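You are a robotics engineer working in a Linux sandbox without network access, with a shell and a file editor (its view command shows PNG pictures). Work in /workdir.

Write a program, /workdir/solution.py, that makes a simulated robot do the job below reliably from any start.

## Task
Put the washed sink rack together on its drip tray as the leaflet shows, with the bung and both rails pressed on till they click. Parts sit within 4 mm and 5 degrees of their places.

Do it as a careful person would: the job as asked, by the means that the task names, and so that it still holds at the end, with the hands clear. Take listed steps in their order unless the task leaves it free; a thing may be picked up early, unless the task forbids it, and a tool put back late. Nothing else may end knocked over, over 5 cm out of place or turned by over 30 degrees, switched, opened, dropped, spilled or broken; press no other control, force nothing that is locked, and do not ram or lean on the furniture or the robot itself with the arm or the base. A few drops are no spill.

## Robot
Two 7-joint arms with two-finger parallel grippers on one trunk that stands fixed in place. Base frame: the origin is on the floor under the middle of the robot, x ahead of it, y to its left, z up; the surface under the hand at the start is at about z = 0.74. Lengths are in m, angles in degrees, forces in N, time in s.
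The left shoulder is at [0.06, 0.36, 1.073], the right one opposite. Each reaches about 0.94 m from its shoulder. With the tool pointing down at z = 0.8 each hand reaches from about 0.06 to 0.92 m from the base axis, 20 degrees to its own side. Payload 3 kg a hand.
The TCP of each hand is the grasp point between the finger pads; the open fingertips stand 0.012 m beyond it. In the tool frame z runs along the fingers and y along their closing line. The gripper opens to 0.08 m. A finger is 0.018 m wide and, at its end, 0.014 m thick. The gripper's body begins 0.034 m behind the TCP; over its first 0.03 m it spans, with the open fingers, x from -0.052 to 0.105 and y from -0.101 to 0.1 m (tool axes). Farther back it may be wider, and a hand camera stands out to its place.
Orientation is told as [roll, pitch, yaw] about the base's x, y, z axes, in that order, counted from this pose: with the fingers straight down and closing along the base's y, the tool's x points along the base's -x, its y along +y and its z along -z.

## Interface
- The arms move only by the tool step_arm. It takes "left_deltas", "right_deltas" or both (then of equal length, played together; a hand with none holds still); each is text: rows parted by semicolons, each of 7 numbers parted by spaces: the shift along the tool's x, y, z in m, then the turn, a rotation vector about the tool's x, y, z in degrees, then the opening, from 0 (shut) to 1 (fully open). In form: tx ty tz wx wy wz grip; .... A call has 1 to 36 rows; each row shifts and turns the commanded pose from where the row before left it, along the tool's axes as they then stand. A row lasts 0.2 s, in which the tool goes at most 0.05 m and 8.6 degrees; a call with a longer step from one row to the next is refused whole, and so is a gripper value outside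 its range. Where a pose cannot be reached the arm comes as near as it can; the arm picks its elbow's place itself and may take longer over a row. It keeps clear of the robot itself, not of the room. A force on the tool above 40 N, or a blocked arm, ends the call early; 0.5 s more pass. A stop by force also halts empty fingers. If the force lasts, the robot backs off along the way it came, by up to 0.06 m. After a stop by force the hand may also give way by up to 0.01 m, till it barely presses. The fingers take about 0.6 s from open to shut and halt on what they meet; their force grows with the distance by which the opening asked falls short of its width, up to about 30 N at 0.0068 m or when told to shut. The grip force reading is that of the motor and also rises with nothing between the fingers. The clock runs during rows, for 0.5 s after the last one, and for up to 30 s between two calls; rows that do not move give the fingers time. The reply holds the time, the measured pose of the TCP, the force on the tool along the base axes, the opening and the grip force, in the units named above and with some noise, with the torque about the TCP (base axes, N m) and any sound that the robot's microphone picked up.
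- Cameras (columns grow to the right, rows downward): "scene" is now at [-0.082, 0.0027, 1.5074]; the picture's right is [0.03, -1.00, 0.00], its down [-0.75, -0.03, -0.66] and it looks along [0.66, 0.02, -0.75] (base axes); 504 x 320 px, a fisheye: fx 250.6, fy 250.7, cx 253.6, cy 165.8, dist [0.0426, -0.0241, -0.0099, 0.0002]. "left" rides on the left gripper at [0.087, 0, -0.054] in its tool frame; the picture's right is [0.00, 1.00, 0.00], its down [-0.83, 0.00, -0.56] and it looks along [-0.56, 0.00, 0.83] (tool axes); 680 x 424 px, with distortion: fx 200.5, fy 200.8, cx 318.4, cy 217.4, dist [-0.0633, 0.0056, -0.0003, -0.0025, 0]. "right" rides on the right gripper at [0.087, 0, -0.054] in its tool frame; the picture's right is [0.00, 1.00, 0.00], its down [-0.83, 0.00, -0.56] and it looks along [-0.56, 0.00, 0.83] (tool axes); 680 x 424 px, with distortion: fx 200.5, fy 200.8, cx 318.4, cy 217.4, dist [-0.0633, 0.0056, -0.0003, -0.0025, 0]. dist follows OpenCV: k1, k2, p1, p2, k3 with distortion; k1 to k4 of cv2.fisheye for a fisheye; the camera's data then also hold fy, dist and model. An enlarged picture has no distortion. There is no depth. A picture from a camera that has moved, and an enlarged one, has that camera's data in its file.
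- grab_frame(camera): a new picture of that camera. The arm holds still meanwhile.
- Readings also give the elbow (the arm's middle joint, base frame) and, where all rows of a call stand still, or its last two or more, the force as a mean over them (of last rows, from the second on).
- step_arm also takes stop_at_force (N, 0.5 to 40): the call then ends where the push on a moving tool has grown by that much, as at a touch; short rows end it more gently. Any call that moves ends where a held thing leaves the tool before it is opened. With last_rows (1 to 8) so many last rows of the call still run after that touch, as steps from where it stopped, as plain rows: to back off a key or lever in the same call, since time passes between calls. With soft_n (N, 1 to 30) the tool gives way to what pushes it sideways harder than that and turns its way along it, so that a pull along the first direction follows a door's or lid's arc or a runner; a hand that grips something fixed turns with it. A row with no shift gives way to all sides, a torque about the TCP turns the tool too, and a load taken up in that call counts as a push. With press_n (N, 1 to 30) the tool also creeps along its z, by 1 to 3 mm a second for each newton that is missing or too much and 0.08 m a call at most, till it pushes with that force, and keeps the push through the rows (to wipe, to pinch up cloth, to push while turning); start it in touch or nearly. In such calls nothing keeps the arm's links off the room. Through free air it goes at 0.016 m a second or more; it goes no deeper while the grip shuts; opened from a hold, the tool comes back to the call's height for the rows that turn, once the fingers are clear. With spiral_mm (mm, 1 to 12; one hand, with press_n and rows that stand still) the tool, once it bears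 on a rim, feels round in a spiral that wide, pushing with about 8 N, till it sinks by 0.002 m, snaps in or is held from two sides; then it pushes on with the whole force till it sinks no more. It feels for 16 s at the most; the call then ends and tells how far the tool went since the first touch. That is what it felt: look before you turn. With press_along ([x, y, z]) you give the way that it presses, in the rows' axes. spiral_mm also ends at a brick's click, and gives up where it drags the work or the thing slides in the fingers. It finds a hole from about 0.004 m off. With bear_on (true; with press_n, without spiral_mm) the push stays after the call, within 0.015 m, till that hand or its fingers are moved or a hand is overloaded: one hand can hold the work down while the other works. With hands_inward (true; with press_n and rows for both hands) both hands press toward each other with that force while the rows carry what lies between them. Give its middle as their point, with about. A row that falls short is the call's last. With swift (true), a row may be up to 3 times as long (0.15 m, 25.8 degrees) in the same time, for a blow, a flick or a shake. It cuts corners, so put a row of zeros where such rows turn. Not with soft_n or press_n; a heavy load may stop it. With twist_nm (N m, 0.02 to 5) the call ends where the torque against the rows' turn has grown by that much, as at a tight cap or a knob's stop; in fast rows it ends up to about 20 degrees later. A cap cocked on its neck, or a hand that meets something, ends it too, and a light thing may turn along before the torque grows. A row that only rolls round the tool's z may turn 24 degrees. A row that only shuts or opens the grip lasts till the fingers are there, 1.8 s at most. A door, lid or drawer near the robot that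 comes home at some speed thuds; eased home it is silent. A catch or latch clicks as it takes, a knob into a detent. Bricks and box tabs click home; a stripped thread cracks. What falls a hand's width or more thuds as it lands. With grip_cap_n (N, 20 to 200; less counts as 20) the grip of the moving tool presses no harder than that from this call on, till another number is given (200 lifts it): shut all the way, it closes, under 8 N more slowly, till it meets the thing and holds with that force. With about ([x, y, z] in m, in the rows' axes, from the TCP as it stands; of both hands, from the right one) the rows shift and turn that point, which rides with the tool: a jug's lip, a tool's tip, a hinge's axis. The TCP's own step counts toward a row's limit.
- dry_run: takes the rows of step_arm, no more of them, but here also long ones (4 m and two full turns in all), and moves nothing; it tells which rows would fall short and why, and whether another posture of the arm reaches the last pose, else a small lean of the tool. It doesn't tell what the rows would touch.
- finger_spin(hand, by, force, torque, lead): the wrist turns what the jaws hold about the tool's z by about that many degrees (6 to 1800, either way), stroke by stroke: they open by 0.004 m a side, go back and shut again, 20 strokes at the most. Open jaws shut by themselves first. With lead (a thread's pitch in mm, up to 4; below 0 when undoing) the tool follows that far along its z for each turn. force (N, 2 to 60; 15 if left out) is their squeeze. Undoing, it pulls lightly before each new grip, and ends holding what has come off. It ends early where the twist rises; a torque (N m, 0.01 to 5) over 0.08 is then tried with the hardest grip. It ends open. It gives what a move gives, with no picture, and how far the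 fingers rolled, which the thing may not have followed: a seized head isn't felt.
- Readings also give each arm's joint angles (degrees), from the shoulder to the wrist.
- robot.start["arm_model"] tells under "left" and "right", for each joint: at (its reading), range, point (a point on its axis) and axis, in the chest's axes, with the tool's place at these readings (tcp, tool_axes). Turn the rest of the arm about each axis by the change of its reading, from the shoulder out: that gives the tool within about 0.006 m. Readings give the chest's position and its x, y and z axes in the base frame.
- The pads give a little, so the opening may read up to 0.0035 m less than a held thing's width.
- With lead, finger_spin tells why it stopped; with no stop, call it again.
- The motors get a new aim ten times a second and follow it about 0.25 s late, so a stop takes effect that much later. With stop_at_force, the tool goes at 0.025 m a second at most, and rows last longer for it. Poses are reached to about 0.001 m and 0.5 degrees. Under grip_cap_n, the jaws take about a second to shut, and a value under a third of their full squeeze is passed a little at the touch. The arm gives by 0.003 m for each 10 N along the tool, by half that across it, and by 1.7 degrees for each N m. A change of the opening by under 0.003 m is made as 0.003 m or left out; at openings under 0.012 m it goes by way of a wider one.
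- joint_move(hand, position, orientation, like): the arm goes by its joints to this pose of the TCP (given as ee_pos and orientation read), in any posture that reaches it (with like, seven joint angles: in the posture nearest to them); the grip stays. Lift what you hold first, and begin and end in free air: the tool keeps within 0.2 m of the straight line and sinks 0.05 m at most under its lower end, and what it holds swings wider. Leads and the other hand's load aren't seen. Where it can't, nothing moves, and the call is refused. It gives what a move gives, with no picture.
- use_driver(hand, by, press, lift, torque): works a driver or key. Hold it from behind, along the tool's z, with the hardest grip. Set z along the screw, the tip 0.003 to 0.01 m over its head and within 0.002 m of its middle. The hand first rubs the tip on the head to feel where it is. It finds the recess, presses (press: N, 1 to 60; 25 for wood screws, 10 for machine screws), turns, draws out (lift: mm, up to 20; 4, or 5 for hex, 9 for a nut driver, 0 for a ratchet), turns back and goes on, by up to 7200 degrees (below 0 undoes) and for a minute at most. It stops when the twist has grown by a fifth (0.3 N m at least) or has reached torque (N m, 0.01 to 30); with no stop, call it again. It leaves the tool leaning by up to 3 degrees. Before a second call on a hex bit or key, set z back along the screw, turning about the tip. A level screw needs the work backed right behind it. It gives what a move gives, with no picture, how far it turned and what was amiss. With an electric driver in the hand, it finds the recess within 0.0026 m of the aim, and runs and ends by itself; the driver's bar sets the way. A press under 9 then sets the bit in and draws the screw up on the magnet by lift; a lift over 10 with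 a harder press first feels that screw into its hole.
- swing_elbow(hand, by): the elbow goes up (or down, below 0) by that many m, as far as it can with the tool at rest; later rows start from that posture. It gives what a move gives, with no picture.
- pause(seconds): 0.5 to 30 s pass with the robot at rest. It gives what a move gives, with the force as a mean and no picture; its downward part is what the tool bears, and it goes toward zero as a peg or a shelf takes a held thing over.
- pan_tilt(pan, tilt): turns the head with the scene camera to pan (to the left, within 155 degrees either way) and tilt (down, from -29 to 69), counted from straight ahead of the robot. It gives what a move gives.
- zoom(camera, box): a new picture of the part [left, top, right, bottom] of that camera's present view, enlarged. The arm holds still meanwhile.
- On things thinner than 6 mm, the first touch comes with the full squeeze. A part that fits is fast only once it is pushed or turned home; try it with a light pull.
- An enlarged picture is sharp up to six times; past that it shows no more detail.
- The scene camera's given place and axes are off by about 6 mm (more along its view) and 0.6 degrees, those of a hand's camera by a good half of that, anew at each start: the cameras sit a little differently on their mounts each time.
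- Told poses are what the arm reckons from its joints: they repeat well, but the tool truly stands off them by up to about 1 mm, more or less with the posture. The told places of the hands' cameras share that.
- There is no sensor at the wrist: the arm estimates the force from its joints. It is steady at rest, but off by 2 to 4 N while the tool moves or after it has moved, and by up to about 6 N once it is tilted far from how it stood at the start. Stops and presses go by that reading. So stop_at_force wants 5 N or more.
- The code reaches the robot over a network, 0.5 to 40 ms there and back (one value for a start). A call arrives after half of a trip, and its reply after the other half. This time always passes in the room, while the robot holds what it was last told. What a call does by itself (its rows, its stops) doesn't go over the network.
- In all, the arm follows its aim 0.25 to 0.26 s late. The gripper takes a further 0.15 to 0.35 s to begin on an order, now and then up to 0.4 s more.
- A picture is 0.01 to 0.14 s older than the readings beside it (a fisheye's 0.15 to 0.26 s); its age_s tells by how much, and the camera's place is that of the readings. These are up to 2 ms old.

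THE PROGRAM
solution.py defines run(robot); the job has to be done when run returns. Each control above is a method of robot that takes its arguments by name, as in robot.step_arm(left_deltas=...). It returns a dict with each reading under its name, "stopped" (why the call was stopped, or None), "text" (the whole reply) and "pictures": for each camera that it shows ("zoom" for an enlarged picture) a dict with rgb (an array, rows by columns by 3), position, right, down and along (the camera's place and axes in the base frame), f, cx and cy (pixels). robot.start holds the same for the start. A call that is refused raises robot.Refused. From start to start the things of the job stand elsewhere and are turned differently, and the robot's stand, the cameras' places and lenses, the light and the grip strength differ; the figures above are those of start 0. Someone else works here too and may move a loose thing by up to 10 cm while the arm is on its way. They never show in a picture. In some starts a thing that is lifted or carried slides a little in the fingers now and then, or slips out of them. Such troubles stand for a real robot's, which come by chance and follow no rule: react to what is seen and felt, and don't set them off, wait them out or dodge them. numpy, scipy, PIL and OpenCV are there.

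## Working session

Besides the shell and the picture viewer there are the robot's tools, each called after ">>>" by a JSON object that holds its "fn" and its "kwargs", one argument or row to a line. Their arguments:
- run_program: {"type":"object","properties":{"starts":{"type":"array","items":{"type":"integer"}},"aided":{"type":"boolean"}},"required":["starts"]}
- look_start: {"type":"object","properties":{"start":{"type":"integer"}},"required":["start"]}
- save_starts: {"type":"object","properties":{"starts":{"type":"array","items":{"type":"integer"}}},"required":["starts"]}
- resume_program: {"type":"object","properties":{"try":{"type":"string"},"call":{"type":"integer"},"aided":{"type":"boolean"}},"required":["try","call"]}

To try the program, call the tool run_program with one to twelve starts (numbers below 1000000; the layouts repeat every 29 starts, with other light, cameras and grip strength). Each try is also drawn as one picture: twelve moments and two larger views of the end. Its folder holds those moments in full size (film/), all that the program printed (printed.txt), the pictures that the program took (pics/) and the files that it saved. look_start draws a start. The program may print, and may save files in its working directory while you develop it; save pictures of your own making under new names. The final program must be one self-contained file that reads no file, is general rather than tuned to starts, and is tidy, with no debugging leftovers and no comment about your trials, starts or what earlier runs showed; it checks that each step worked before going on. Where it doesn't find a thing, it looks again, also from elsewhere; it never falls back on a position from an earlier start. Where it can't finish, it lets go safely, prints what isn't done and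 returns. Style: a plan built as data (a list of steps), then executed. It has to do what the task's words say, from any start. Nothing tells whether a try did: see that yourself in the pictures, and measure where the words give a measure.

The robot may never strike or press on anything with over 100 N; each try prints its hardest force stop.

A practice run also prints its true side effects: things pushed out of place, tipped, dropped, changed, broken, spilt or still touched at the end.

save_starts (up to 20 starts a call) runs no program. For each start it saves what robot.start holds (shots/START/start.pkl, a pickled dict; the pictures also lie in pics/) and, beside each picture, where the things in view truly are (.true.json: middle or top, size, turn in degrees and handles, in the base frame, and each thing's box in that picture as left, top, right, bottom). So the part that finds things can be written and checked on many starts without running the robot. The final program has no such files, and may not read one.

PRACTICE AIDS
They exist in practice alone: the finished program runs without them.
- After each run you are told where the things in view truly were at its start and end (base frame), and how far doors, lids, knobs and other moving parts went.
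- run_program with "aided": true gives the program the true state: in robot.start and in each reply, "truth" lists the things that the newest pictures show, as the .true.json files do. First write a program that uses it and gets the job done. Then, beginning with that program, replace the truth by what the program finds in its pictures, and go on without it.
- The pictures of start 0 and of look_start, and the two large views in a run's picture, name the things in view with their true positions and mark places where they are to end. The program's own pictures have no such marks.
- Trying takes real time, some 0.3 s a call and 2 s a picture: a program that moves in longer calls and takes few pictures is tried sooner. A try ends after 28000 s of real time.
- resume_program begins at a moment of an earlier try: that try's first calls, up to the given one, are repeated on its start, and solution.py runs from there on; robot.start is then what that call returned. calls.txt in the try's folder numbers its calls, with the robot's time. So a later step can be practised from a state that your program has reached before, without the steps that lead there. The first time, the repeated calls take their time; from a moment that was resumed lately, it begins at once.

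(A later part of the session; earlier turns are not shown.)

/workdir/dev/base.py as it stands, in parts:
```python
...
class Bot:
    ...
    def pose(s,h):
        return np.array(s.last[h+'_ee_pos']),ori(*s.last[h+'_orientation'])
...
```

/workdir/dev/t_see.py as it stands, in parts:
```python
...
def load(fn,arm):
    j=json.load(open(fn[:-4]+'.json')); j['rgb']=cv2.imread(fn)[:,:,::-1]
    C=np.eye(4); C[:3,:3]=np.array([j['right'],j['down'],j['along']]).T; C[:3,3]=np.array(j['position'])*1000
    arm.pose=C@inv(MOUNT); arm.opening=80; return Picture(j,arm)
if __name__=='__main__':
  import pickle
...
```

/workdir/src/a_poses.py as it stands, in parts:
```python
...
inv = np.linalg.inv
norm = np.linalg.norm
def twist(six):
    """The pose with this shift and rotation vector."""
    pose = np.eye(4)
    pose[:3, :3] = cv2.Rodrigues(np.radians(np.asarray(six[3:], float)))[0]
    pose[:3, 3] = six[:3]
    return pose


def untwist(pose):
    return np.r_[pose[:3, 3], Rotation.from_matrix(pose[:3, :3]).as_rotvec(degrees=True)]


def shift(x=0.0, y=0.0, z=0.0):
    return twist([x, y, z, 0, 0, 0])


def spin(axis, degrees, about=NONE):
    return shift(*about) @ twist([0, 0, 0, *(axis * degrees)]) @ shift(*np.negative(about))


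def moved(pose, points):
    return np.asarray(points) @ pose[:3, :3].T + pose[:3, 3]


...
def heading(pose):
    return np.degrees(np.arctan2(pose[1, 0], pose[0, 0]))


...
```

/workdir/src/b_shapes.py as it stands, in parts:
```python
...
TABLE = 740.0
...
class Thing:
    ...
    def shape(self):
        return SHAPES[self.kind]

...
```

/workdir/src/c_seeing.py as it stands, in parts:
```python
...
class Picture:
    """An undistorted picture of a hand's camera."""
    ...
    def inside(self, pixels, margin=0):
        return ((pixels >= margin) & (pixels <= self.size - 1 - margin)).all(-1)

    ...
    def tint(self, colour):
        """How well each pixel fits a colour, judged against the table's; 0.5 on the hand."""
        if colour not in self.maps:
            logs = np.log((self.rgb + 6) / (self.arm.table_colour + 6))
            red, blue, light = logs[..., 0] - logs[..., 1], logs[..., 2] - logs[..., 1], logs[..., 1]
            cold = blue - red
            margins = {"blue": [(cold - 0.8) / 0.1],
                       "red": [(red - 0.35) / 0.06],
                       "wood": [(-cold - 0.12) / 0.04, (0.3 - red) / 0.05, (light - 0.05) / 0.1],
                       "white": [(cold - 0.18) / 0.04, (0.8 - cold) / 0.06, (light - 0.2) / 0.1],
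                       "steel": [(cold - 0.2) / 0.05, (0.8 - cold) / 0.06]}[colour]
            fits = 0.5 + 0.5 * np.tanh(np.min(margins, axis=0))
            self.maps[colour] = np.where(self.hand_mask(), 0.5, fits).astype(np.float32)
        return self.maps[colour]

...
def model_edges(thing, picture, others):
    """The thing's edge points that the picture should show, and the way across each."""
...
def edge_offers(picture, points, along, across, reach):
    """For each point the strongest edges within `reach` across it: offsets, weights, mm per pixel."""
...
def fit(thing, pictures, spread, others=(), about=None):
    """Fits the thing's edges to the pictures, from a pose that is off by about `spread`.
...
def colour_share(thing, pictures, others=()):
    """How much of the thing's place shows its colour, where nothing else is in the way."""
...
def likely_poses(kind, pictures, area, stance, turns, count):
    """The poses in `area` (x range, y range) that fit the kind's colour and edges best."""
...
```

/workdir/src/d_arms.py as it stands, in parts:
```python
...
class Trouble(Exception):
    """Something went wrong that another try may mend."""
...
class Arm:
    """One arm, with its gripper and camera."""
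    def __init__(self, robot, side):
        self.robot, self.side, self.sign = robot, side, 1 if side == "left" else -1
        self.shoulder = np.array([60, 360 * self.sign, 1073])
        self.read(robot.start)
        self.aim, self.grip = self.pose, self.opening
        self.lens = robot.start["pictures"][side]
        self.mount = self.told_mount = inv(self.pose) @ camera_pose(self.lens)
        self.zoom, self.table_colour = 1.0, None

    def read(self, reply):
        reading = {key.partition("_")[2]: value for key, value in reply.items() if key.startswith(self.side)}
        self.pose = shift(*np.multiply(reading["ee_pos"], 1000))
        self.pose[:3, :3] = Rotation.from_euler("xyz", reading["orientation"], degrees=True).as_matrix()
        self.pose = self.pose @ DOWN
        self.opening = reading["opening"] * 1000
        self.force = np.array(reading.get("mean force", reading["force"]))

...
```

>>> {"fn": "run_program", "kwargs": {
  "starts": [1,2,4,8,10,13]
}}

```text
start 1: the program ran to its end; ended at 55 s after 33 calls; force stops 0; side effects: none; picture: runs/012_start1/film.png
truly, at the start (base frame, m): rack end middle [0.819, -0.124, 0.77], turned -83.0 degrees; rack end middle [0.777, -0.189, 0.77], turned 94.0 degrees; rack rod middle [0.715, 0.458, 0.759], turned -176.0 degrees; rack rod middle [0.746, 0.46, 0.759], turned -176.0 degrees; rack rod middle [0.778, 0.463, 0.759], turned -176.0 degrees; rack rod middle [0.81, 0.465, 0.759], turned -176.0 degrees; rack rod middle [0.842, 0.467, 0.759], turned -176.0 degrees; rack rod middle [0.874, 0.47, 0.759], turned -176.0 degrees; rack rod middle [0.906, 0.472, 0.759], turned -176.0 degrees; plate hoop middle [0.841, -0.303, 0.778], turned -87.0 degrees; plate hoop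 middle [0.843, -0.343, 0.778], turned -87.0 degrees; chopstick holder middle [0.593, -0.251, 0.785], turned -113.0 degrees; cross divider middle [0.585, -0.34, 0.792], turned -66.0 degrees; drain bung middle [0.711, -0.242, 0.752], turned -98.0 degrees; clamp rail middle [0.613, 0.265, 0.747], turned 0.0 degrees; clamp rail middle [0.557, 0.019, 0.747], turned -10.0 degrees
truly, at the end (base frame, m): rack end middle [0.819, -0.124, 0.77], turned -83.0 degrees; rack end middle [0.777, -0.189, 0.77], turned 94.0 degrees; rack rod middle [0.715, 0.458, 0.759], turned -176.0 degrees; rack rod middle [0.746, 0.46, 0.759], turned -176.0 degrees; rack rod middle [0.778, 0.463, 0.759], turned -176.0 degrees; rack rod middle [0.81, 0.465, 0.759], turned -176.0 degrees; rack rod middle [0.842, 0.467, 0.759], turned -176.0 degrees; rack rod middle [0.874, 0.47, 0.759], turned -176.0 degrees; rack rod middle [0.906, 0.472, 0.759], turned -176.0 degrees; plate hoop middle [0.841, -0.303, 0.778], turned -87.0 degrees; plate hoop middle [0.843, -0.343, 0.778], turned -87.0 degrees; chopstick holder middle [0.593, -0.251, 0.785], turned -113.0 degrees; cross divider middle [0.585, -0.34, 0.792], turned -66.0 degrees; drain bung middle [0.711, -0.242, 0.752], turned -98.0 degrees; clamp rail middle [0.613, 0.265, 0.747], turned 0.0 degrees; clamp rail middle [0.557, 0.019, 0.747], turned -10.0 degrees
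[0.2 0.  0.2 0.1 0.  0.1 0.2 0.2 0.2 0.1]

start 2: the program ran to its end; ended at 55 s after 33 calls; force stops 0; side effects: none; picture: runs/012_start2/film.png
truly, at the start (base frame, m): rack end middle [0.776, -0.121, 0.77], turned -98.0 degrees; rack end middle [0.858, -0.207, 0.77], turned 86.0 degrees; rack rod middle [0.693, 0.475, 0.759], turned 169.0 degrees; rack rod middle [0.725, 0.469, 0.759], turned 169.0 degrees; rack rod middle [0.756, 0.463, 0.759], turned 169.0 degrees; rack rod middle [0.788, 0.457, 0.759], turned 169.0 degrees; rack rod middle [0.819, 0.451, 0.759], turned 169.0 degrees; rack rod middle [0.851, 0.445, 0.759], turned 169.0 degrees; rack rod middle [0.882, 0.439, 0.759], turned 169.0 degrees; plate hoop middle [0.841, -0.287, 0.778], turned -71.0 degrees; plate hoop middle [0.854, -0.325, 0.778], turned -71.0 degrees; chopstick holder middle [0.699, -0.202, 0.785], turned -96.0 degrees; cross divider middle [0.575, -0.262, 0.792], turned -68.0 degrees; drain bung middle [0.562, -0.188, 0.752], turned -115.0 degrees; clamp rail middle [0.6, 0.2, 0.747], turned -4.0 degrees; clamp rail middle [0.598, -0.044, 0.747], turned 14.0 degrees
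truly, at the end (base frame, m): rack end middle [0.776, -0.121, 0.77], turned -98.0 degrees; rack end middle [0.858, -0.207, 0.77], turned 86.0 degrees; rack rod middle [0.693, 0.475, 0.759], turned 169.0 degrees; rack rod middle [0.725, 0.469, 0.759], turned 169.0 degrees; rack rod middle [0.756, 0.463, 0.759], turned 169.0 degrees; rack rod middle [0.788, 0.457, 0.759], turned 169.0 degrees; rack rod middle [0.819, 0.451, 0.759], turned 169.0 degrees; rack rod middle [0.851, 0.445, 0.759], turned 169.0 degrees; rack rod middle [0.882, 0.439, 0.759], turned 169.0 degrees; plate hoop middle [0.841, -0.287, 0.778], turned -71.0 degrees; plate hoop middle [0.854, -0.325, 0.778], turned -71.0 degrees; chopstick holder middle [0.699, -0.202, 0.785], turned -96.0 degrees; cross divider middle [0.575, -0.262, 0.792], turned -68.0 degrees; drain bung middle [0.562, -0.188, 0.752], turned -115.0 degrees; clamp rail middle [0.6, 0.2, 0.747], turned -4.0 degrees; clamp rail middle [0.598, -0.044, 0.747], turned 14.0 degrees
[0.1 0.1 0.1 0.  0.1 0.2 0.1 0.1 0.1 0.2]

start 4: the program crashed; ended at 0 s after 1 calls; force stops 0; side effects: none; picture: runs/012_start4/film.png
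truly, at the start (base frame, m): rack end middle [0.841, -0.12, 0.77], turned -97.0 degrees; rack end middle [0.796, -0.179, 0.77], turned 90.0 degrees; rack rod middle [0.705, 0.442, 0.759], turned -170.0 degrees; rack rod middle [0.737, 0.447, 0.759], turned -170.0 degrees; rack rod middle [0.769, 0.452, 0.759], turned -170.0 degrees; rack rod middle [0.8, 0.458, 0.759], turned -170.0 degrees; rack rod middle [0.832, 0.463, 0.759], turned -170.0 degrees; rack rod middle [0.863, 0.469, 0.759], turned -170.0 degrees; rack rod middle [0.895, 0.474, 0.759], turned -170.0 degrees; plate hoop middle [0.834, -0.296, 0.778], turned -92.0 degrees; plate hoop middle [0.833, -0.336, 0.778], turned -92.0 degrees; chopstick holder middle [0.594, -0.269, 0.785], turned -116.0 degrees; cross divider middle [0.652, -0.363, 0.792], turned -83.0 degrees; drain bung middle [0.755, -0.232, 0.752], turned -56.0 degrees; clamp rail middle [0.561, 0.219, 0.747], turned 3.0 degrees; clamp rail middle [0.575, -0.015, 0.747], turned 12.0 degrees
truly, at the end (base frame, m): rack end middle [0.841, -0.12, 0.77], turned -97.0 degrees; rack end middle [0.796, -0.179, 0.77], turned 90.0 degrees; rack rod middle [0.705, 0.442, 0.759], turned -170.0 degrees; rack rod middle [0.737, 0.447, 0.759], turned -170.0 degrees; rack rod middle [0.769, 0.452, 0.759], turned -170.0 degrees; rack rod middle [0.8, 0.458, 0.759], turned -170.0 degrees; rack rod middle [0.832, 0.463, 0.759], turned -170.0 degrees; rack rod middle [0.863, 0.469, 0.759], turned -170.0 degrees; rack rod middle [0.895, 0.474, 0.759], turned -170.0 degrees; plate hoop middle [0.834, -0.296, 0.778], turned -92.0 degrees; plate hoop middle [0.833, -0.336, 0.778], turned -92.0 degrees; chopstick holder middle [0.594, -0.269, 0.785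], turned -116.0 degrees; cross divider middle [0.652, -0.363, 0.792], turned -83.0 degrees; drain bung middle [0.755, -0.232, 0.752], turned -56.0 degrees; clamp rail middle [0.561, 0.219, 0.747], turned 3.0 degrees; clamp rail middle [0.575, -0.015, 0.747], turned 12.0 degrees
Traceback (most recent call last):
  File "solution.py", line 714, in run
    park(arms['left']); log=[]; creep=[]
    ~~~~^^^^^^^^^^^^^^
  File "solution.py", line 713, in <lambda>
    park=lambda a:a.go(tool_pose((480,470*a.sign,1020),0),pace=45)
                  ~~~~^^^^^^^^^^^^^^^^^^^^^^^^^^^^^^^^^^^^^^^^^^^^
  File "solution.py", line 673, in go
    reply = self.follow(poses[1:] + poses[-1:] * 2)
  File "solution.py", line 660, in follow
    reply = self.robot.step_arm(**{self.side + "_deltas": ";".join(rows)}, **options)
Refused: 1.0025 is not a number from 0 to 1

start 8: the program ran to its end; ended at 55 s after 33 calls; force stops 0; side effects: none; picture: runs/012_start8/film.png
truly, at the start (base frame, m): rack end middle [0.796, -0.135, 0.77], turned -92.0 degrees; rack end middle [0.793, -0.199, 0.77], turned 90.0 degrees; rack rod middle [0.734, 0.446, 0.759], turned -178.0 degrees; rack rod middle [0.766, 0.447, 0.759], turned -178.0 degrees; rack rod middle [0.798, 0.448, 0.759], turned -178.0 degrees; rack rod middle [0.83, 0.449, 0.759], turned -178.0 degrees; rack rod middle [0.862, 0.45, 0.759], turned -178.0 degrees; rack rod middle [0.894, 0.45, 0.759], turned -178.0 degrees; rack rod middle [0.926, 0.451, 0.759], turned -178.0 degrees; plate hoop middle [0.833, -0.271, 0.778], turned -112.0 degrees; plate hoop middle [0.818, -0.308, 0.778], turned -112.0 degrees; chopstick holder middle [0.608, -0.246, 0.785], turned -106.0 degrees; cross divider middle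 [0.61, -0.331, 0.792], turned -74.0 degrees; drain bung middle [0.696, -0.243, 0.752], turned -102.0 degrees; clamp rail middle [0.592, 0.201, 0.747], turned 1.0 degrees; clamp rail middle [0.606, -0.041, 0.747], turned -6.0 degrees
truly, at the end (base frame, m): rack end middle [0.796, -0.135, 0.77], turned -92.0 degrees; rack end middle [0.793, -0.199, 0.77], turned 90.0 degrees; rack rod middle [0.734, 0.446, 0.759], turned -178.0 degrees; rack rod middle [0.766, 0.447, 0.759], turned -178.0 degrees; rack rod middle [0.798, 0.448, 0.759], turned -178.0 degrees; rack rod middle [0.83, 0.449, 0.759], turned -178.0 degrees; rack rod middle [0.862, 0.45, 0.759], turned -178.0 degrees; rack rod middle [0.894, 0.45, 0.759], turned -178.0 degrees; rack rod middle [0.926, 0.451, 0.759], turned -178.0 degrees; plate hoop middle [0.833, -0.271, 0.778], turned -112.0 degrees; plate hoop middle [0.818, -0.308, 0.778], turned -112.0 degrees; chopstick holder middle [0.608, -0.246, 0.785], turned -106.0 degrees; cross divider middle [0.61, -0.331, 0.792], turned -74.0 degrees; drain bung middle [0.696, -0.243, 0.752], turned -102.0 degrees; clamp rail middle [0.592, 0.201, 0.747], turned 1.0 degrees; clamp rail middle [0.606, -0.041, 0.747], turned -6.0 degrees
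[0.1 0.1 0.  0.1 0.  0.2 0.2 0.1 0.  0.1]

start 10: the program ran to its end; ended at 57 s after 33 calls; force stops 0; side effects: none; picture: runs/012_start10/film.png
truly, at the start (base frame, m): rack end middle [0.823, -0.115, 0.77], turned -83.0 degrees; rack end middle [0.796, -0.186, 0.77], turned 96.0 degrees; rack rod middle [0.646, 0.486, 0.759], turned 162.0 degrees; rack rod middle [0.676, 0.477, 0.759], turned 162.0 degrees; rack rod middle [0.707, 0.467, 0.759], turned 162.0 degrees; rack rod middle [0.737, 0.457, 0.759], turned 162.0 degrees; rack rod middle [0.768, 0.448, 0.759], turned 162.0 degrees; rack rod middle [0.798, 0.438, 0.759], turned 162.0 degrees; rack rod middle [0.829, 0.428, 0.759], turned 162.0 degrees; plate hoop middle [0.919, -0.274, 0.778], turned -80.0 degrees; plate hoop middle [0.926, -0.313, 0.778], turned -80.0 degrees; chopstick holder middle [0.622, -0.239, 0.785], turned -73.0 degrees; cross divider middle [0.731, -0.344, 0.792], turned -111.0 degrees; drain bung middle [0.603, -0.152, 0.752], turned -111.0 degrees; clamp rail middle [0.563, 0.145, 0.747], turned -2.0 degrees; clamp rail middle [0.615, -0.016, 0.747], turned 5.0 degrees
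truly, at the end (base frame, m): rack end middle [0.823, -0.115, 0.77], turned -83.0 degrees; rack end middle [0.796, -0.186, 0.77], turned 96.0 degrees; rack rod middle [0.646, 0.486, 0.759], turned 162.0 degrees; rack rod middle [0.676, 0.477, 0.759], turned 162.0 degrees; rack rod middle [0.707, 0.467, 0.759], turned 162.0 degrees; rack rod middle [0.737, 0.457, 0.759], turned 162.0 degrees; rack rod middle [0.768, 0.448, 0.759], turned 162.0 degrees; rack rod middle [0.798, 0.438, 0.759], turned 162.0 degrees; rack rod middle [0.829, 0.428, 0.759], turned 162.0 degrees; plate hoop middle [0.919, -0.274, 0.778], turned -80.0 degrees; plate hoop middle [0.926, -0.313, 0.778], turned -80.0 degrees; chopstick holder middle [0.622, -0.239, 0.785], turned -73.0 degrees; cross divider middle [0.731, -0.344, 0.792], turned -111.0 degrees; drain bung middle [0.603, -0.152, 0.752], turned -111.0 degrees; clamp rail middle [0.563, 0.145, 0.747], turned -2.0 degrees; clamp rail middle [0.615, -0.016, 0.747], turned 5.0 degrees
[0.2 0.1 0.2 0.1 0.  0.1 0.2 0.1 0.1 0.1]

start 13: the program ran to its end; ended at 55 s after 33 calls; force stops 0; side effects: none; picture: runs/012_start13/film.png
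truly, at the start (base frame, m): rack end middle [0.741, -0.122, 0.77], turned -87.0 degrees; rack end middle [0.787, -0.18, 0.77], turned 97.0 degrees; rack rod middle [0.716, 0.456, 0.759], turned 172.0 degrees; rack rod middle [0.748, 0.452, 0.759], turned 172.0 degrees; rack rod middle [0.779, 0.447, 0.759], turned 172.0 degrees; rack rod middle [0.811, 0.443, 0.759], turned 172.0 degrees; rack rod middle [0.843, 0.439, 0.759], turned 172.0 degrees; rack rod middle [0.875, 0.435, 0.759], turned 172.0 degrees; rack rod middle [0.906, 0.431, 0.759], turned 172.0 degrees; plate hoop middle [0.83, -0.282, 0.778], turned -70.0 degrees; plate hoop middle [0.844, -0.319, 0.778], turned -70.0 degrees; chopstick holder middle [0.718, -0.252, 0.785], turned -98.0 degrees; cross divider middle [0.597, -0.261, 0.792], turned -78.0 degrees; drain bung middle [0.585, -0.152, 0.752], turned -71.0 degrees; clamp rail middle [0.568, 0.225, 0.747], turned -10.0 degrees; clamp rail middle [0.569, 0.003, 0.747], turned 10.0 degrees
truly, at the end (base frame, m): rack end middle [0.741, -0.122, 0.77], turned -87.0 degrees; rack end middle [0.787, -0.18, 0.77], turned 97.0 degrees; rack rod middle [0.716, 0.456, 0.759], turned 172.0 degrees; rack rod middle [0.748, 0.452, 0.759], turned 172.0 degrees; rack rod middle [0.779, 0.447, 0.759], turned 172.0 degrees; rack rod middle [0.811, 0.443, 0.759], turned 172.0 degrees; rack rod middle [0.843, 0.439, 0.759], turned 172.0 degrees; rack rod middle [0.875, 0.435, 0.759], turned 172.0 degrees; rack rod middle [0.906, 0.431, 0.759], turned 172.0 degrees; plate hoop middle [0.83, -0.282, 0.778], turned -70.0 degrees; plate hoop middle [0.844, -0.319, 0.778], turned -70.0 degrees; chopstick holder middle [0.718, -0.252, 0.785], turned -98.0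 degrees; cross divider middle [0.597, -0.261, 0.792], turned -78.0 degrees; drain bung middle [0.585, -0.152, 0.752], turned -71.0 degrees; clamp rail middle [0.568, 0.225, 0.747], turned -10.0 degrees; clamp rail middle [0.569, 0.003, 0.747], turned 10.0 degrees
[0.1 0.1 0.1 0.1 0.1 0.2 0.2 0.1 0.2 0.1]
```

```bash
cd /workdir; python3 - <<'E'
p='src/d_arms.py'; s=open(p).read()
s=s.replace("self.aim, self.grip = self.pose, self.opening","self.aim, self.grip = self.pose, 80.0")
open(p,'w').write(s)
p='src/c_seeing.py'; s=open(p).read()
s=s.replace('''"blue": [(cold - 0.8) / 0.1],''','''"blue": [(cold - 0.5) / 0.06],''')
s=s.replace('''"wood": [(-cold - 0.12) / 0.04, (0.3 - red) / 0.05, (light - 0.05) / 0.1],''','''"wood": [(-cold - 0.1) / 0.04, (0.3 - red) / 0.05, (light + 0.1) / 0.1],''')
s=s.replace('''"white": [(cold - 0.18) / 0.04, (0.8 - cold) / 0.06, (light - 0.2) / 0.1],''','''"white": [(cold - 0.15) / 0.04, (0.55 - cold) / 0.05, (light - 0.15) / 0.1],''')
s=s.replace('''"steel": [(cold - 0.2) / 0.05, (0.8 - cold) / 0.06]}''','''"steel": [(cold - 0.15) / 0.05, (0.55 - cold) / 0.05]}''')
s+='''

def table_colour(pictures):
    grid = np.stack(np.meshgrid(np.arange(520, 900, 6), np.arange(-550, 700, 6), [TABLE]), -1).reshape(-1, 3)
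    samples = []
    for picture in pictures:
        pixels = picture.pixels(grid)
        column, row = pixels[picture.inside(pixels)].astype(int).T
        samples.extend(picture.rgb[row, column])
    samples = np.array(samples)
    warmth = np.log((samples[:, 0] + 6) / (samples[:, 2] + 6))
    return np.median(samples[warmth > np.quantile(warmth, 0.6)], axis=0)


def calibrate(arm, tray, pictures):
    """Corrects the camera's mount and focus from several views of the tray; gives the tray's pose."""
    sightings = []
    for picture in pictures:
        own = fit(tray, [picture], np.array([3, 3, 3, 0.5, 0.5, 0.7]))
        if own.count > 150 and own.support > 0.35:
            points, along, across = model_edges(Thing("tray", own.pose), picture, ())
            offsets, weights, pixel = edge_offers(picture, points, along, across, 1.2)
            weights *= np.exp(-0.5 * (offsets / 0.5) ** 2)
            offset = offsets[np.arange(len(points)), weights.argmax(1)]
            sightings.append((picture.tool, moved(inv(own.pose), points), across @ own.pose[:3, :3],
                              moved(inv(picture.camera), points + offset[:, None] * across),
                              weights.max(1) / np.hypot(0.5, pixel)))
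    if len(sightings) < 2:
        raise Trouble("the tray is not seen well enough")

    def tray_pose(values):
        return tray.pose @ twist([*values[7:9], 0, 0, 0, values[9]])

    def misses(values):
        result = [values[:7] / (3, 3, 3, 0.5, 0.5, 0.5, 0.005)]
        for tool, points, across, seen, weight in sightings:
            camera = inv(tray_pose(values)) @ tool @ arm.mount @ twist(values[:6])
            rays = moved(camera, seen * (1, 1, 1 + values[6]))
            result.append(((rays - points) * across).sum(1) * weight)
        return np.concatenate(result)

    values = least_squares(misses, np.zeros(10), loss="soft_l1", x_scale="jac").x
    arm.mount, arm.zoom = arm.mount @ twist(values[:6]), arm.zoom * (1 + values[6])
    return tray_pose(values)
'''
open(p,'w').write(s)
E
cat > dev/off.py <<'E'
import sys,glob,json,time,pickle
exec(''.join(open(f).read() for f in sorted(glob.glob('/workdir/src/*.py'))))
np.set_printoptions(precision=2,suppress=True,linewidth=170)
def truth(s):
    T={}
    for c in ('scene','right','left'):
        for t in json.load(open(f'/workdir/shots/{s}/pics/000_{c}.true.json'))['things']: T[(t['name'],tuple(t['centre']))]=t
    K={'rack end':'end','rack rod':'rod','plate hoop':'hoop','chopstick holder':'holder','cross divider':'divider','drain bung':'bung','clamp rail':'rail'}
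    return [Thing(K[t['name']],shift(t['centre'][0]*1000,t['centre'][1]*1000,{'rack rod':759,'plate hoop':744}.get(t['name'],740))@spin(Z,t['yaw']+90*(-1 if t['name']=='rack rod' else 1))) for t in T.values()]
def survey_data(run):
    s=int(run.split('start')[1])
    class R: start=pickle.load(open(f'/workdir/shots/{s}/start.pkl','rb'))
    arms={h:Arm(R,h) for h in('left','right')}; pics={h:[] for h in arms}
    for (h,p0,p1),fn in zip(pickle.load(open(f'/workdir/runs/{run}/log.pkl','rb')),sorted(glob.glob(f'/workdir/runs/{run}/pics/*zoom.png'))):
        j=json.load(open(fn[:-4]+'.json')); j['rgb']=cv2.imread(fn)[:,:,::-1]; arms[h].pose=p0; pics[h].append(Picture(j,arms[h]))
    return s,arms,pics
def overlay(pic,things,scale=1):
    im=np.clip(pic.rgb,0,255).astype(np.uint8)[:,:,::-1].copy()
    if scale!=1: im=cv2.resize(im,None,fx=scale,fy=scale,interpolation=cv2.INTER_CUBIC)
    for t in things:
        P,_,_=model_edges(t,pic,things)
        for u,v in (pic.pixels(P)+.5)*scale-.5: cv2.circle(im,(int(u*8),int(v*8)),5,(0,255,0),-1,cv2.LINE_AA,3)
    return cv2.rotate(im,cv2.ROTATE_180)
def sheet(fn,ims,cols):
    H,W=ims[0].shape[:2]; M=np.zeros((-(-len(ims)//cols)*H,cols*W,3),np.uint8)
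    for k,i in enumerate(ims): M[k//cols*H:k//cols*H+i.shape[0],k%cols*W:k%cols*W+i.shape[1]]=i[:H,:W]
    cv2.imwrite(fn,M)
E
cat > dev/t_cal.py <<'E'
exec(open('/workdir/dev/off.py').read())
for run in sys.argv[1:]:
    s,arms,pics=survey_data(run)
    for h in('right','left'):
        a=arms[h]; P=pics[h]; a.table_colour=table_colour(P); t0=time.time()
        c=likely_poses('tray',P[:1],((600,950),(-150,350)),shift(z=TABLE),np.arange(0,360,3),4); t1=time.time()
        fs=[fit(Thing('tray',p),P[:1],np.array([4,4,2,.4,.4,2])) for p in c]
        print(s,h,a.table_colour,[(np.round(f.pose[:2,3]).tolist(),round(heading(f.pose)),round(f.support,2)) for f in fs],'%.1f %.1f'%(t1-t0,time.time()-t1))
        f=max(fs,key=lambda f:f.support); tray=Thing('tray',shift(*f.pose[:2,3],TABLE)@spin(Z,heading(f.pose)))
        for it in range(2):
            tray.pose=calibrate(a,tray,P)
            print('   tray',tray.pose[:3,3],round(heading(tray.pose),2),'mount',untwist(inv(a.told_mount)@a.mount),round(a.zoom,4),'%.1fs'%(time.time()-t1))
        for p in P:
            f=fit(tray,[p],np.array([1,1,1,.2,.2,.2])); print('      ',f.count,round(f.support,2),untwist(inv(tray.pose)@f.pose))
E
python3 dev/t_cal.py 012_start1 012_start2 012_start8
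```

```text
1 right [88.59 68.64 54.21] [([778.0, 103.0], 0, np.float64(0.8)), ([778.0, 103.0], 0, np.float64(0.8)), ([778.0, 103.0], 0, np.float64(0.8)), ([778.0, 103.0], 0, np.float64(0.8))] 2.3 0.4
   tray [774.75 101.45 740.  ] -0.04 mount [-0.55  2.25 -8.27  0.04  0.07 -0.13] 1.0031 1.1s
   tray [774.75 101.45 740.  ] -0.04 mount [-0.56  2.17 -8.45  0.02  0.07 -0.13] 1.0036 1.7s
       1016 0.81 [-0.09 -0.05 -0.14  0.03  0.02 -0.  ]
       1016 0.8 [-0.02  0.05 -0.04 -0.01  0.01  0.02]
       697 0.81 [-0.01 -0.14 -0.06  0.01 -0.01  0.06]
       471 0.57 [ 0.1  -0.02 -0.01 -0.01  0.02 -0.03]
       291 0.93 [-0.03  0.02 -0.3   0.01 -0.    0.04]
       1016 0.83 [-0.03  0.08  0.32 -0.02 -0.02 -0.01]
1 left [76.03 59.42 47.53] [([773.0, 101.0], 0, np.float64(0.83)), ([773.0, 101.0], 0, np.float64(0.83)), ([773.0, 101.0], 0, np.float64(0.83)), ([773.0, 101.0], 0, np.float64(0.84))] 1.9 0.5
   tray [774.64 101.28 740.  ] -0.39 mount [ 0.73  3.05 -4.51 -0.41  0.    0.59] 1.0029 1.0s
   tray [774.64 101.28 740.  ] -0.39 mount [ 0.73  2.9  -4.8  -0.45  0.    0.59] 1.0039 1.5s
       1016 0.84 [ 0.13  0.14  0.05 -0.01 -0.04 -0.01]
       1016 0.81 [-0.29 -0.05  0.08 -0.07 -0.01 -0.03]
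       519 0.8 [ 0.48  0.08  0.1  -0.05  0.01  0.23]
       1012 0.86 [ 0.07 -0.12 -0.35 -0.03  0.03 -0.02]
2 right [72.25 55.88 43.57] [([777.0, 101.0], 0, np.float64(0.83)), ([777.0, 101.0], 0, np.float64(0.82)), ([777.0, 101.0], 0, np.float64(0.82)), ([782.0, 101.0], 0, np.float64(0.7))] 2.0 0.4
   tray [776.1  100.97 740.  ] -0.04 mount [-0.2  -3.74  0.16 -0.1   0.12 -0.25] 1.0043 1.1s
   tray [776.09 100.98 740.  ] -0.04 mount [-0.23 -3.78 -0.   -0.11  0.13 -0.25] 1.005 1.6s
       1016 0.83 [-0.13  0.07  0.2  -0.   -0.1   0.  ]
       1016 0.81 [ 0.08  0.11 -0.27 -0.02 -0.08 -0.03]
       684 0.83 [-0.15 -0.1  -0.    0.   -0.06  0.05]
       460 0.6 [-0.12 -0.13 -0.28  0.01 -0.02 -0.01]
       276 0.92 [ 0.02 -0.02 -0.03  0.   -0.02  0.02]
       1016 0.85 [-0.02 -0.04  0.21 -0.01 -0.09 -0.01]
2 left [83.59 69.15 57.96] [([776.0, 102.0], 0, np.float64(0.8)), ([776.0, 102.0], 0, np.float64(0.8)), ([776.0, 102.0], 0, np.float64(0.8)), ([776.0, 102.0], 0, np.float64(0.8))] 1.9 0.4
   tray [775.04 101.95 740.  ] -0.1 mount [ 0.28  1.67 -4.86 -0.13 -0.06 -0.03] 1.0047 0.9s
   tray [775.03 101.95 740.  ] -0.11 mount [ 0.35  1.51 -5.27 -0.17 -0.07 -0.02] 1.0062 1.3s
       1016 0.8 [-0.13  0.05 -0.19 -0.01 -0.03 -0.  ]
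       1016 0.77 [ 0.01  0.    0.1   0.01 -0.01 -0.02]
       526 0.79 [-0.03 -0.02 -0.05  0.01 -0.04 -0.01]
       1014 0.83 [ 0.06  0.06 -0.01 -0.06 -0.03  0.01]
8 right [79.76 67.34 57.83] [([777.0, 103.0], 0, np.float64(0.85)), ([777.0, 103.0], 0, np.float64(0.85)), ([777.0, 103.0], 0, np.float64(0.85)), ([777.0, 103.0], 0, np.float64(0.85))] 2.1 0.8
   tray [775.62 102.16 740.  ] -0.07 mount [ 0.95 -2.75  2.02  0.3  -0.11 -0.2 ] 1.0039 1.6s
   tray [775.62 102.17 740.  ] -0.06 mount [ 0.94 -2.73  1.9   0.3  -0.1  -0.21] 1.0045 2.3s
       1016 0.86 [ 0.03  0.09  0.16  0.01 -0.03 -0.01]
       1016 0.83 [-0.02 -0.   -0.19 -0.04 -0.07 -0.01]
       676 0.88 [-0.16 -0.04 -0.12  0.02 -0.01  0.07]
       420 0.7 [ 0.39 -0.02 -0.02  0.01 -0.01  0.03]
       268 0.93 [-0.   -0.16 -0.01  0.02 -0.02  0.05]
       1016 0.87 [-0.23  0.05  0.18  0.03  0.01 -0.02]
8 left [78.31 64.61 54.7 ] [([776.0, 98.0], 0, np.float64(0.71)), ([776.0, 98.0], 0, np.float64(0.72)), ([780.0, 98.0], 0, np.float64(0.68)), ([780.0, 98.0], 0, np.float64(0.68))] 2.4 0.4
   tray [775.72 101.84 740.  ] -0.07 mount [ 2.52 -0.23 -1.49  0.14  0.26 -0.29] 1.0005 1.0s
   tray [775.73 101.84 740.  ] -0.07 mount [ 2.52 -0.21 -1.57  0.15  0.27 -0.29] 1.0008 1.5s
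       1016 0.72 [-0.01  0.    0.04  0.   -0.03  0.01]
       1016 0.69 [-0.11  0.02 -0.22  0.04 -0.02 -0.01]
       508 0.72 [ 0.04 -0.01 -0.26 -0.   -0.04 -0.04]
       1014 0.75 [-0.05  0.03  0.   -0.1  -0.09  0.  ]
```

```bash
cd /workdir; cat > dev/t_det.py <<'E'
exec(open('/workdir/dev/off.py').read())
LEAN=spin(Y,25)
def detect(kind,P,things,area,turns,n=5,stance=np.eye(4),spread=(3,3,0,0,0,3)):
    t0=time.time(); c=likely_poses(kind,P,area,shift(z=TABLE)@stance,turns,n); t1=time.time(); out=[]
    for p in c:
        t=Thing(kind,p); f=fit(t,P,np.array(spread),things,about=shift(*p[:3,3])@spin(Z,heading(p))); t.pose=f.pose
        out.append((f.support,colour_share(t,P,things),f.count,t))
    out.sort(key=lambda o:-o[0]-o[1])
    print('  ',kind,' | '.join('%.0f %.0f %.0f s%.2f c%.2f n%d'%(*o[3].pose[:2,3],heading(o[3].pose),*o[:3]) for o in out),'%.1f %.1f'%(t1-t0,time.time()-t1))
    return [o[3] for o in out]
for run in sys.argv[1:]:
    s,arms,pics=survey_data(run); print(run); T=truth(s)
    for h in('left','right'):
        a=arms[h]; P=pics[h]; a.table_colour=table_colour(P)
        tray=Thing('tray',shift(776,102,TABLE)); tray.pose=calibrate(a,tray,P)
    things=[tray]; ALL=pics['left']+pics['right']; R=pics['right']; L=pics['left']
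    area=((480,1000),(-480,680))
    for kind,P,turns,k in(('holder',R,np.arange(0,180,6),1),('end',R,np.arange(0,360,3),2),('divider',R,np.arange(0,180,6),1),('rail',ALL,np.arange(0,180,3),2),('bung',R,[0],1),('block',R,np.arange(0,180,5),1),('rest',L,np.arange(0,180,2),1)):
        print('   T',[(t.pose[:2,3].round().tolist(),round(heading(t.pose))) for t in T if t.kind=={'block':'hoop','rest':'rod'}.get(kind,kind)][:7:3 if kind=='rest' else 1])
        c=detect(kind,P,things,area,turns,6 if k==2 else 4); got=[]
        for t in c:
            if all(norm(t.middle-g.middle)>20 for g in got) and len(got)<k: got.append(t)
        things+=got
    things+=detect('leaflet',ALL,things,((880,1150),(-300,400)),np.arange(-25,26,2),4,LEAN,(4,6,0,0,2,2))[:1]
    sheet(f'/tmp/d{s}.png',[overlay(p,things) for p in ALL[:3]+R],3)
E
python3 dev/t_det.py 012_start1 012_start10
```

```text
012_start1
   T [([593.0, -251.0], -23)]
   holder 592 -251 157 s0.47 c1.00 n856 | 592 -251 157 s0.47 c1.00 n856 | 592 -251 157 s0.48 c1.00 n828 | 592 -252 159 s0.40 c0.99 n863 3.1 0.5
   T [([819.0, -124.0], 7), ([777.0, -189.0], -176)]
   end 777 -189 -176 s0.74 c1.00 n1535 | 818 -125 7 s0.73 c1.00 n2052 | 818 -125 -173 s0.59 c1.00 n2031 | 818 -125 -173 s0.59 c1.00 n2031 | 844 -121 7 s0.59 c0.93 n2057 | 844 -121 -173 s0.48 c0.94 n2031 7.3 1.0
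   T [([585.0, -340.0], 24)]
   divider 728 7 1 s0.27 c1.00 n822 | 720 6 91 s0.25 c0.99 n836 | 739 8 3 s0.24 c0.97 n807 | 784 -24 89 s0.24 c0.89 n936 10.3 0.5
   T [([613.0, 265.0], 90), ([557.0, 19.0], 80)]
   rail 556 19 80 s0.67 c0.98 n1484 | 613 265 90 s0.65 c0.97 n1271 | 825 -126 9 s0.21 c0.45 n242 | 778 -190 4 s0.35 c0.00 n172 | 833 -123 7 s0.31 c0.00 n484 | 819 -125 8 s0.29 c0.00 n389 10.5 0.8
   T [([711.0, -242.0], -8)]
   bung 711 -243 0 s0.52 c0.98 n287 | 711 -243 0 s0.51 c0.98 n287 | 716 -248 0 s0.18 c0.79 n308 | 717 -239 0 s0.15 c0.74 n295 0.1 0.3
   T [([841.0, -303.0], 3), ([843.0, -343.0], 3)]
   block 842 -323 3 s0.64 c0.85 n530 | 842 -323 3 s0.64 c0.85 n530 | 842 -323 3 s0.64 c0.85 n530 | 842 -323 3 s0.64 c0.85 n530 1.8 0.4
   T [([715.0, 458.0], 94), ([810.0, 465.0], 94), ([906.0, 472.0], 94)]
   rest 891 -354 111 s0.26 c0.29 n160 | 899 -346 122 s0.26 c0.26 n190 | 902 -350 122 s0.25 c0.23 n189 | 882 -323 109 s0.27 c0.21 n143 2.1 0.2
   leaflet 992 40 3 s0.59 c0.87 n718 | 992 40 3 s0.59 c0.87 n717 | 992 40 3 s0.59 c0.87 n718 | 992 40 3 s0.58 c0.87 n718 8.2 0.5
012_start10
   T [([622.0, -239.0], 17)]
   holder 621 -240 17 s0.58 c0.99 n855 | 621 -240 16 s0.58 c0.99 n854 | 622 -240 25 s0.31 c0.96 n901 | 617 -238 177 s0.25 c0.93 n805 3.3 0.4
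   T [([823.0, -115.0], 7), ([796.0, -186.0], -174)]
   end 823 -116 7 s0.75 c1.00 n2061 | 823 -116 7 s0.75 c1.00 n2061 | 796 -186 -175 s0.73 c0.99 n1613 | 823 -116 -173 s0.61 c1.00 n2042 | 848 -112 7 s0.60 c0.92 n2082 | 837 -114 7 s0.44 c0.94 n2063 7.1 1.0
   T [([731.0, -344.0], -21)]
   divider 723 9 -0 s0.22 c0.99 n797 | 727 8 0 s0.21 c0.99 n798 | 745 11 -0 s0.21 c0.97 n788 | 706 8 1 s0.22 c0.95 n789 8.2 0.5
   T [([563.0, 145.0], 88), ([615.0, -16.0], 95)]
   rail 616 -17 95 s0.60 c0.98 n1628 | 824 -115 7 s0.40 c1.00 n270 | 617 -29 95 s0.36 c0.96 n1603 | 614 2 95 s0.33 c0.92 n1649 | 836 -114 7 s0.28 c0.13 n421 | 824 -116 7 s0.30 c0.00 n319 10.9 0.8
   T [([603.0, -152.0], -21)]
   bung 603 -152 0 s0.69 c1.00 n315 | 601 -150 0 s0.28 c0.98 n320 | 601 -156 -0 s0.19 c0.96 n311 | 604 -135 0 s0.13 c0.34 n347 0.1 0.3
   T [([919.0, -274.0], 10), ([926.0, -313.0], 10)]
   block 923 -295 10 s0.70 c0.83 n625 | 923 -295 10 s0.70 c0.83 n625 | 923 -295 10 s0.70 c0.83 n625 | 931 -293 10 s0.46 c0.79 n632 1.7 0.3
   T [([646.0, 486.0], 72), ([737.0, 457.0], 72), ([829.0, 428.0], 72)]
   rest 973 -340 61 s0.23 c0.23 n132 | 972 -331 71 s0.23 c0.18 n134 | 969 -336 67 s0.20 c0.15 n134 | 962 -325 66 s0.17 c0.17 n151 1.7 0.1
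   leaflet 989 50 -7 s0.55 c0.91 n708 | 989 50 -7 s0.55 c0.91 n708 | 990 58 -7 s0.53 c0.91 n713 | 996 105 -7 s0.48 c0.87 n728 6.6 0.6
```

View /tmp/d10.png

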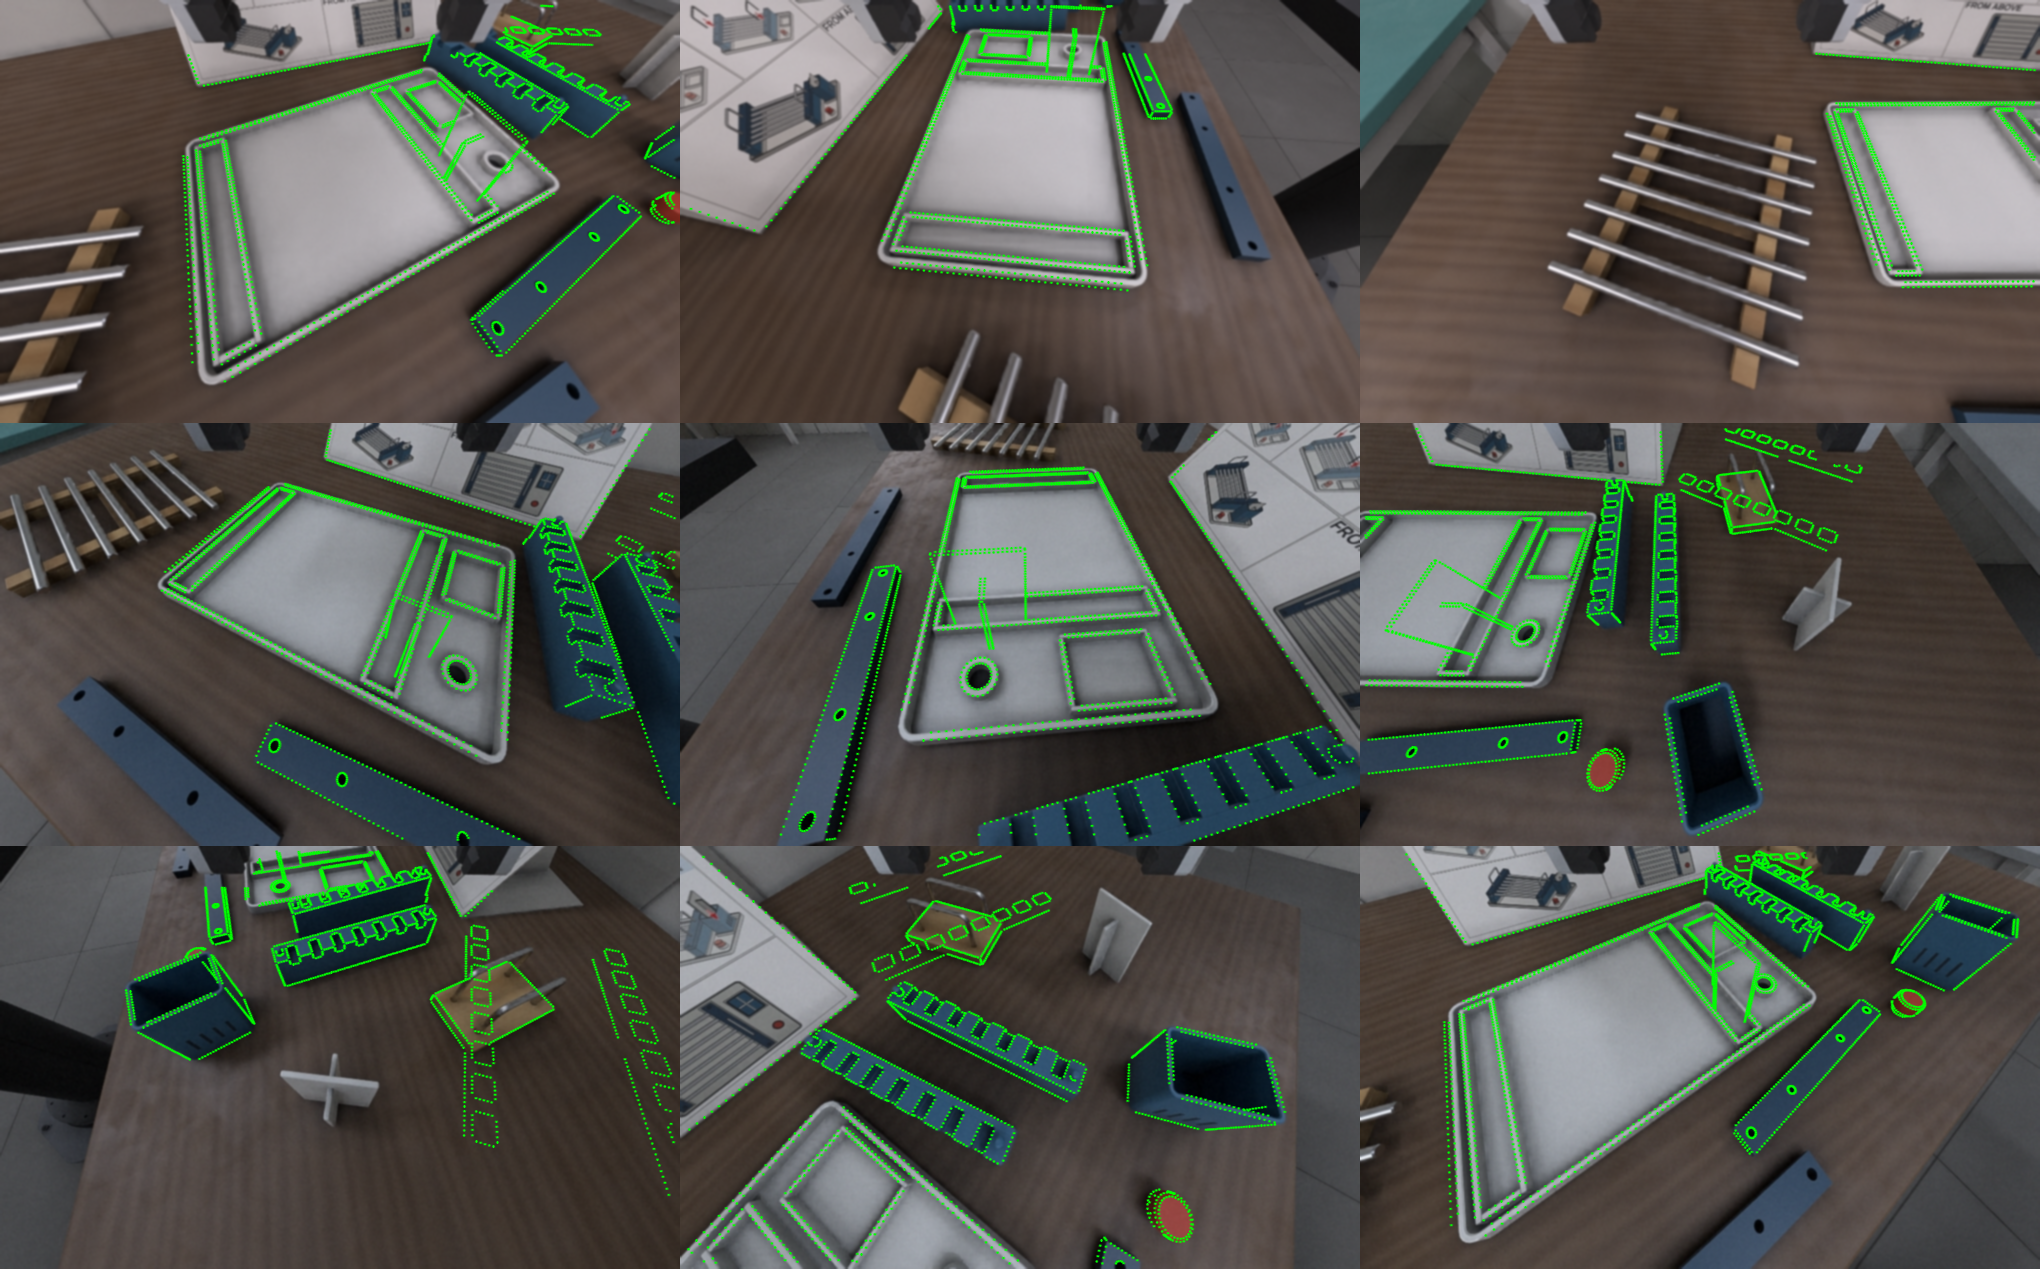

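```bash
cd /workdir; cat > dev/t_lines.py <<'E'
exec(open('/workdir/dev/off.py').read())
def line_report(obs,reach):
    # obs: list of (thing,picture,others)
    G={}
    for t,p,others in obs:
        P,al,ac=model_edges(t,p,others)
        if not len(P): continue
        off,w,px=edge_offers(p,P,al,ac,reach)
        L=moved(inv(t.pose),P); A=al@t.pose[:3,:3]; C=ac@t.pose[:3,:3]
        for l,a,c,o,ww,pp in zip(L,A,C,off,w,px):
            k=np.abs(a).argmax()
            if abs(a[k])<.9999 or np.abs(t.shape.points-l).sum(1).min()>1e-3: continue
            key=('xyz'[k],)+tuple(np.round(np.delete(l,k),2)); G.setdefault(key,[]).append((np.delete(c,k),o,ww,pp))
    for key,rows in sorted(G.items()):
        if len(rows)<25: continue
        C,o,w,px=map(np.array,zip(*rows)); g=np.arange(-reach,reach,.05); best=None
        for dz in np.arange(-1.5,1.51,.1):
            pred=C[:,0][:,None]*g+C[:,1][:,None]*dz
            sc=(w[:,None,:]*np.exp(-.5*((o[:,None,:]-pred[...,None])/np.hypot(.2,.4*px)[:,None,None])**2)).max(2).mean(0)
            if best is None or sc.max()>best[0]: best=(sc.max(),g[sc.argmax()],dz)
            if abs(dz)<.01: s0=sc[np.abs(g).argmin()]
        print('%s %8.2f %7.2f n%5d  now %.2f best %.2f  move %5.2f %5.2f'%(*key,len(rows),s0,*best))
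if __name__=='__main__':
  obs=[]
  for run in('012_start1','012_start2','012_start8'):
    s,arms,pics=survey_data(run); T=truth(s)
    for h in('left','right'):
        a=arms[h]; P=pics[h]; tray=Thing('tray',shift(776,102,TABLE)); tray.pose=calibrate(a,tray,P)
        for p in P:
            f=fit(tray,[p],np.array([.3,.3,.3,.05,.05,.05]),T)
            if f.count>600: obs.append((Thing('tray',f.pose),p,T))
  line_report(obs,5)
E
python3 dev/t_lines.py
```

```text
x  -177.10   17.50 n  815  now 0.83 best 0.89  move -0.00  0.40
x  -173.05   17.50 n  777  now 0.69 best 0.90  move -4.05  0.40
x  -167.55   15.60 n  378  now 0.82 best 0.88  move -0.00  0.40
x  -164.70   15.60 n  357  now 0.56 best 0.91  move -2.85  0.40
x  -113.50   15.60 n  357  now 0.65 best 0.85  move  3.00 -0.10
x  -110.65   15.60 n  378  now 0.82 best 0.85  move  0.15 -0.10
x   -98.45   15.60 n 1050  now 0.85 best 0.87  move -0.05  0.20
x   -94.65   15.60 n 1008  now 0.82 best 0.87  move -3.90  0.10
x   -69.45   15.60 n 1008  now 0.89 best 0.90  move -0.10  0.10
x   -65.65   15.60 n 1050  now 0.70 best 0.90  move -3.90  0.00
x   131.60   15.60 n  929  now 0.85 best 0.88  move  0.05 -0.30
x   135.40   15.60 n  886  now 0.79 best 0.88  move -3.70 -0.40
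x   160.60   15.60 n  866  now 0.72 best 0.95  move  3.75  0.30
x   164.40   15.60 n  901  now 0.90 best 0.94  move -0.10  0.40
x   173.05   17.50 n  666  now 0.80 best 0.90  move -4.10 -0.40
x   177.10   17.50 n  702  now 0.14 best 0.85  move -4.10  0.30
y  -112.10   17.50 n 1264  now 0.77 best 0.88  move  4.00 -0.10
y  -108.05   17.50 n 1231  now 0.87 best 0.87  move -0.00 -0.10
y  -102.45   15.60 n  273  now 0.86 best 0.88  move  0.10 -0.10
y   -98.65   15.60 n  195  now 0.86 best 0.90  move -3.75 -0.10
y     6.55   15.60 n  273  now 0.63 best 0.92  move  2.85  0.10
y     9.40   15.60 n  252  now 0.91 best 0.92  move -0.00  0.10
y    80.60   15.60 n  252  now 0.68 best 0.83  move  2.20  1.40
y    83.45   15.60 n  273  now 0.68 best 0.84  move -0.60  1.30
y    98.65   15.60 n  209  now 0.77 best 0.94  move  3.60  0.70
y   102.45   15.60 n  292  now 0.81 best 0.93  move -0.20  0.70
y   108.05   17.50 n 1323  now 0.63 best 0.95  move  3.95  0.60
y   112.10   17.50 n 1365  now 0.80 best 0.95  move -0.15  0.70
```

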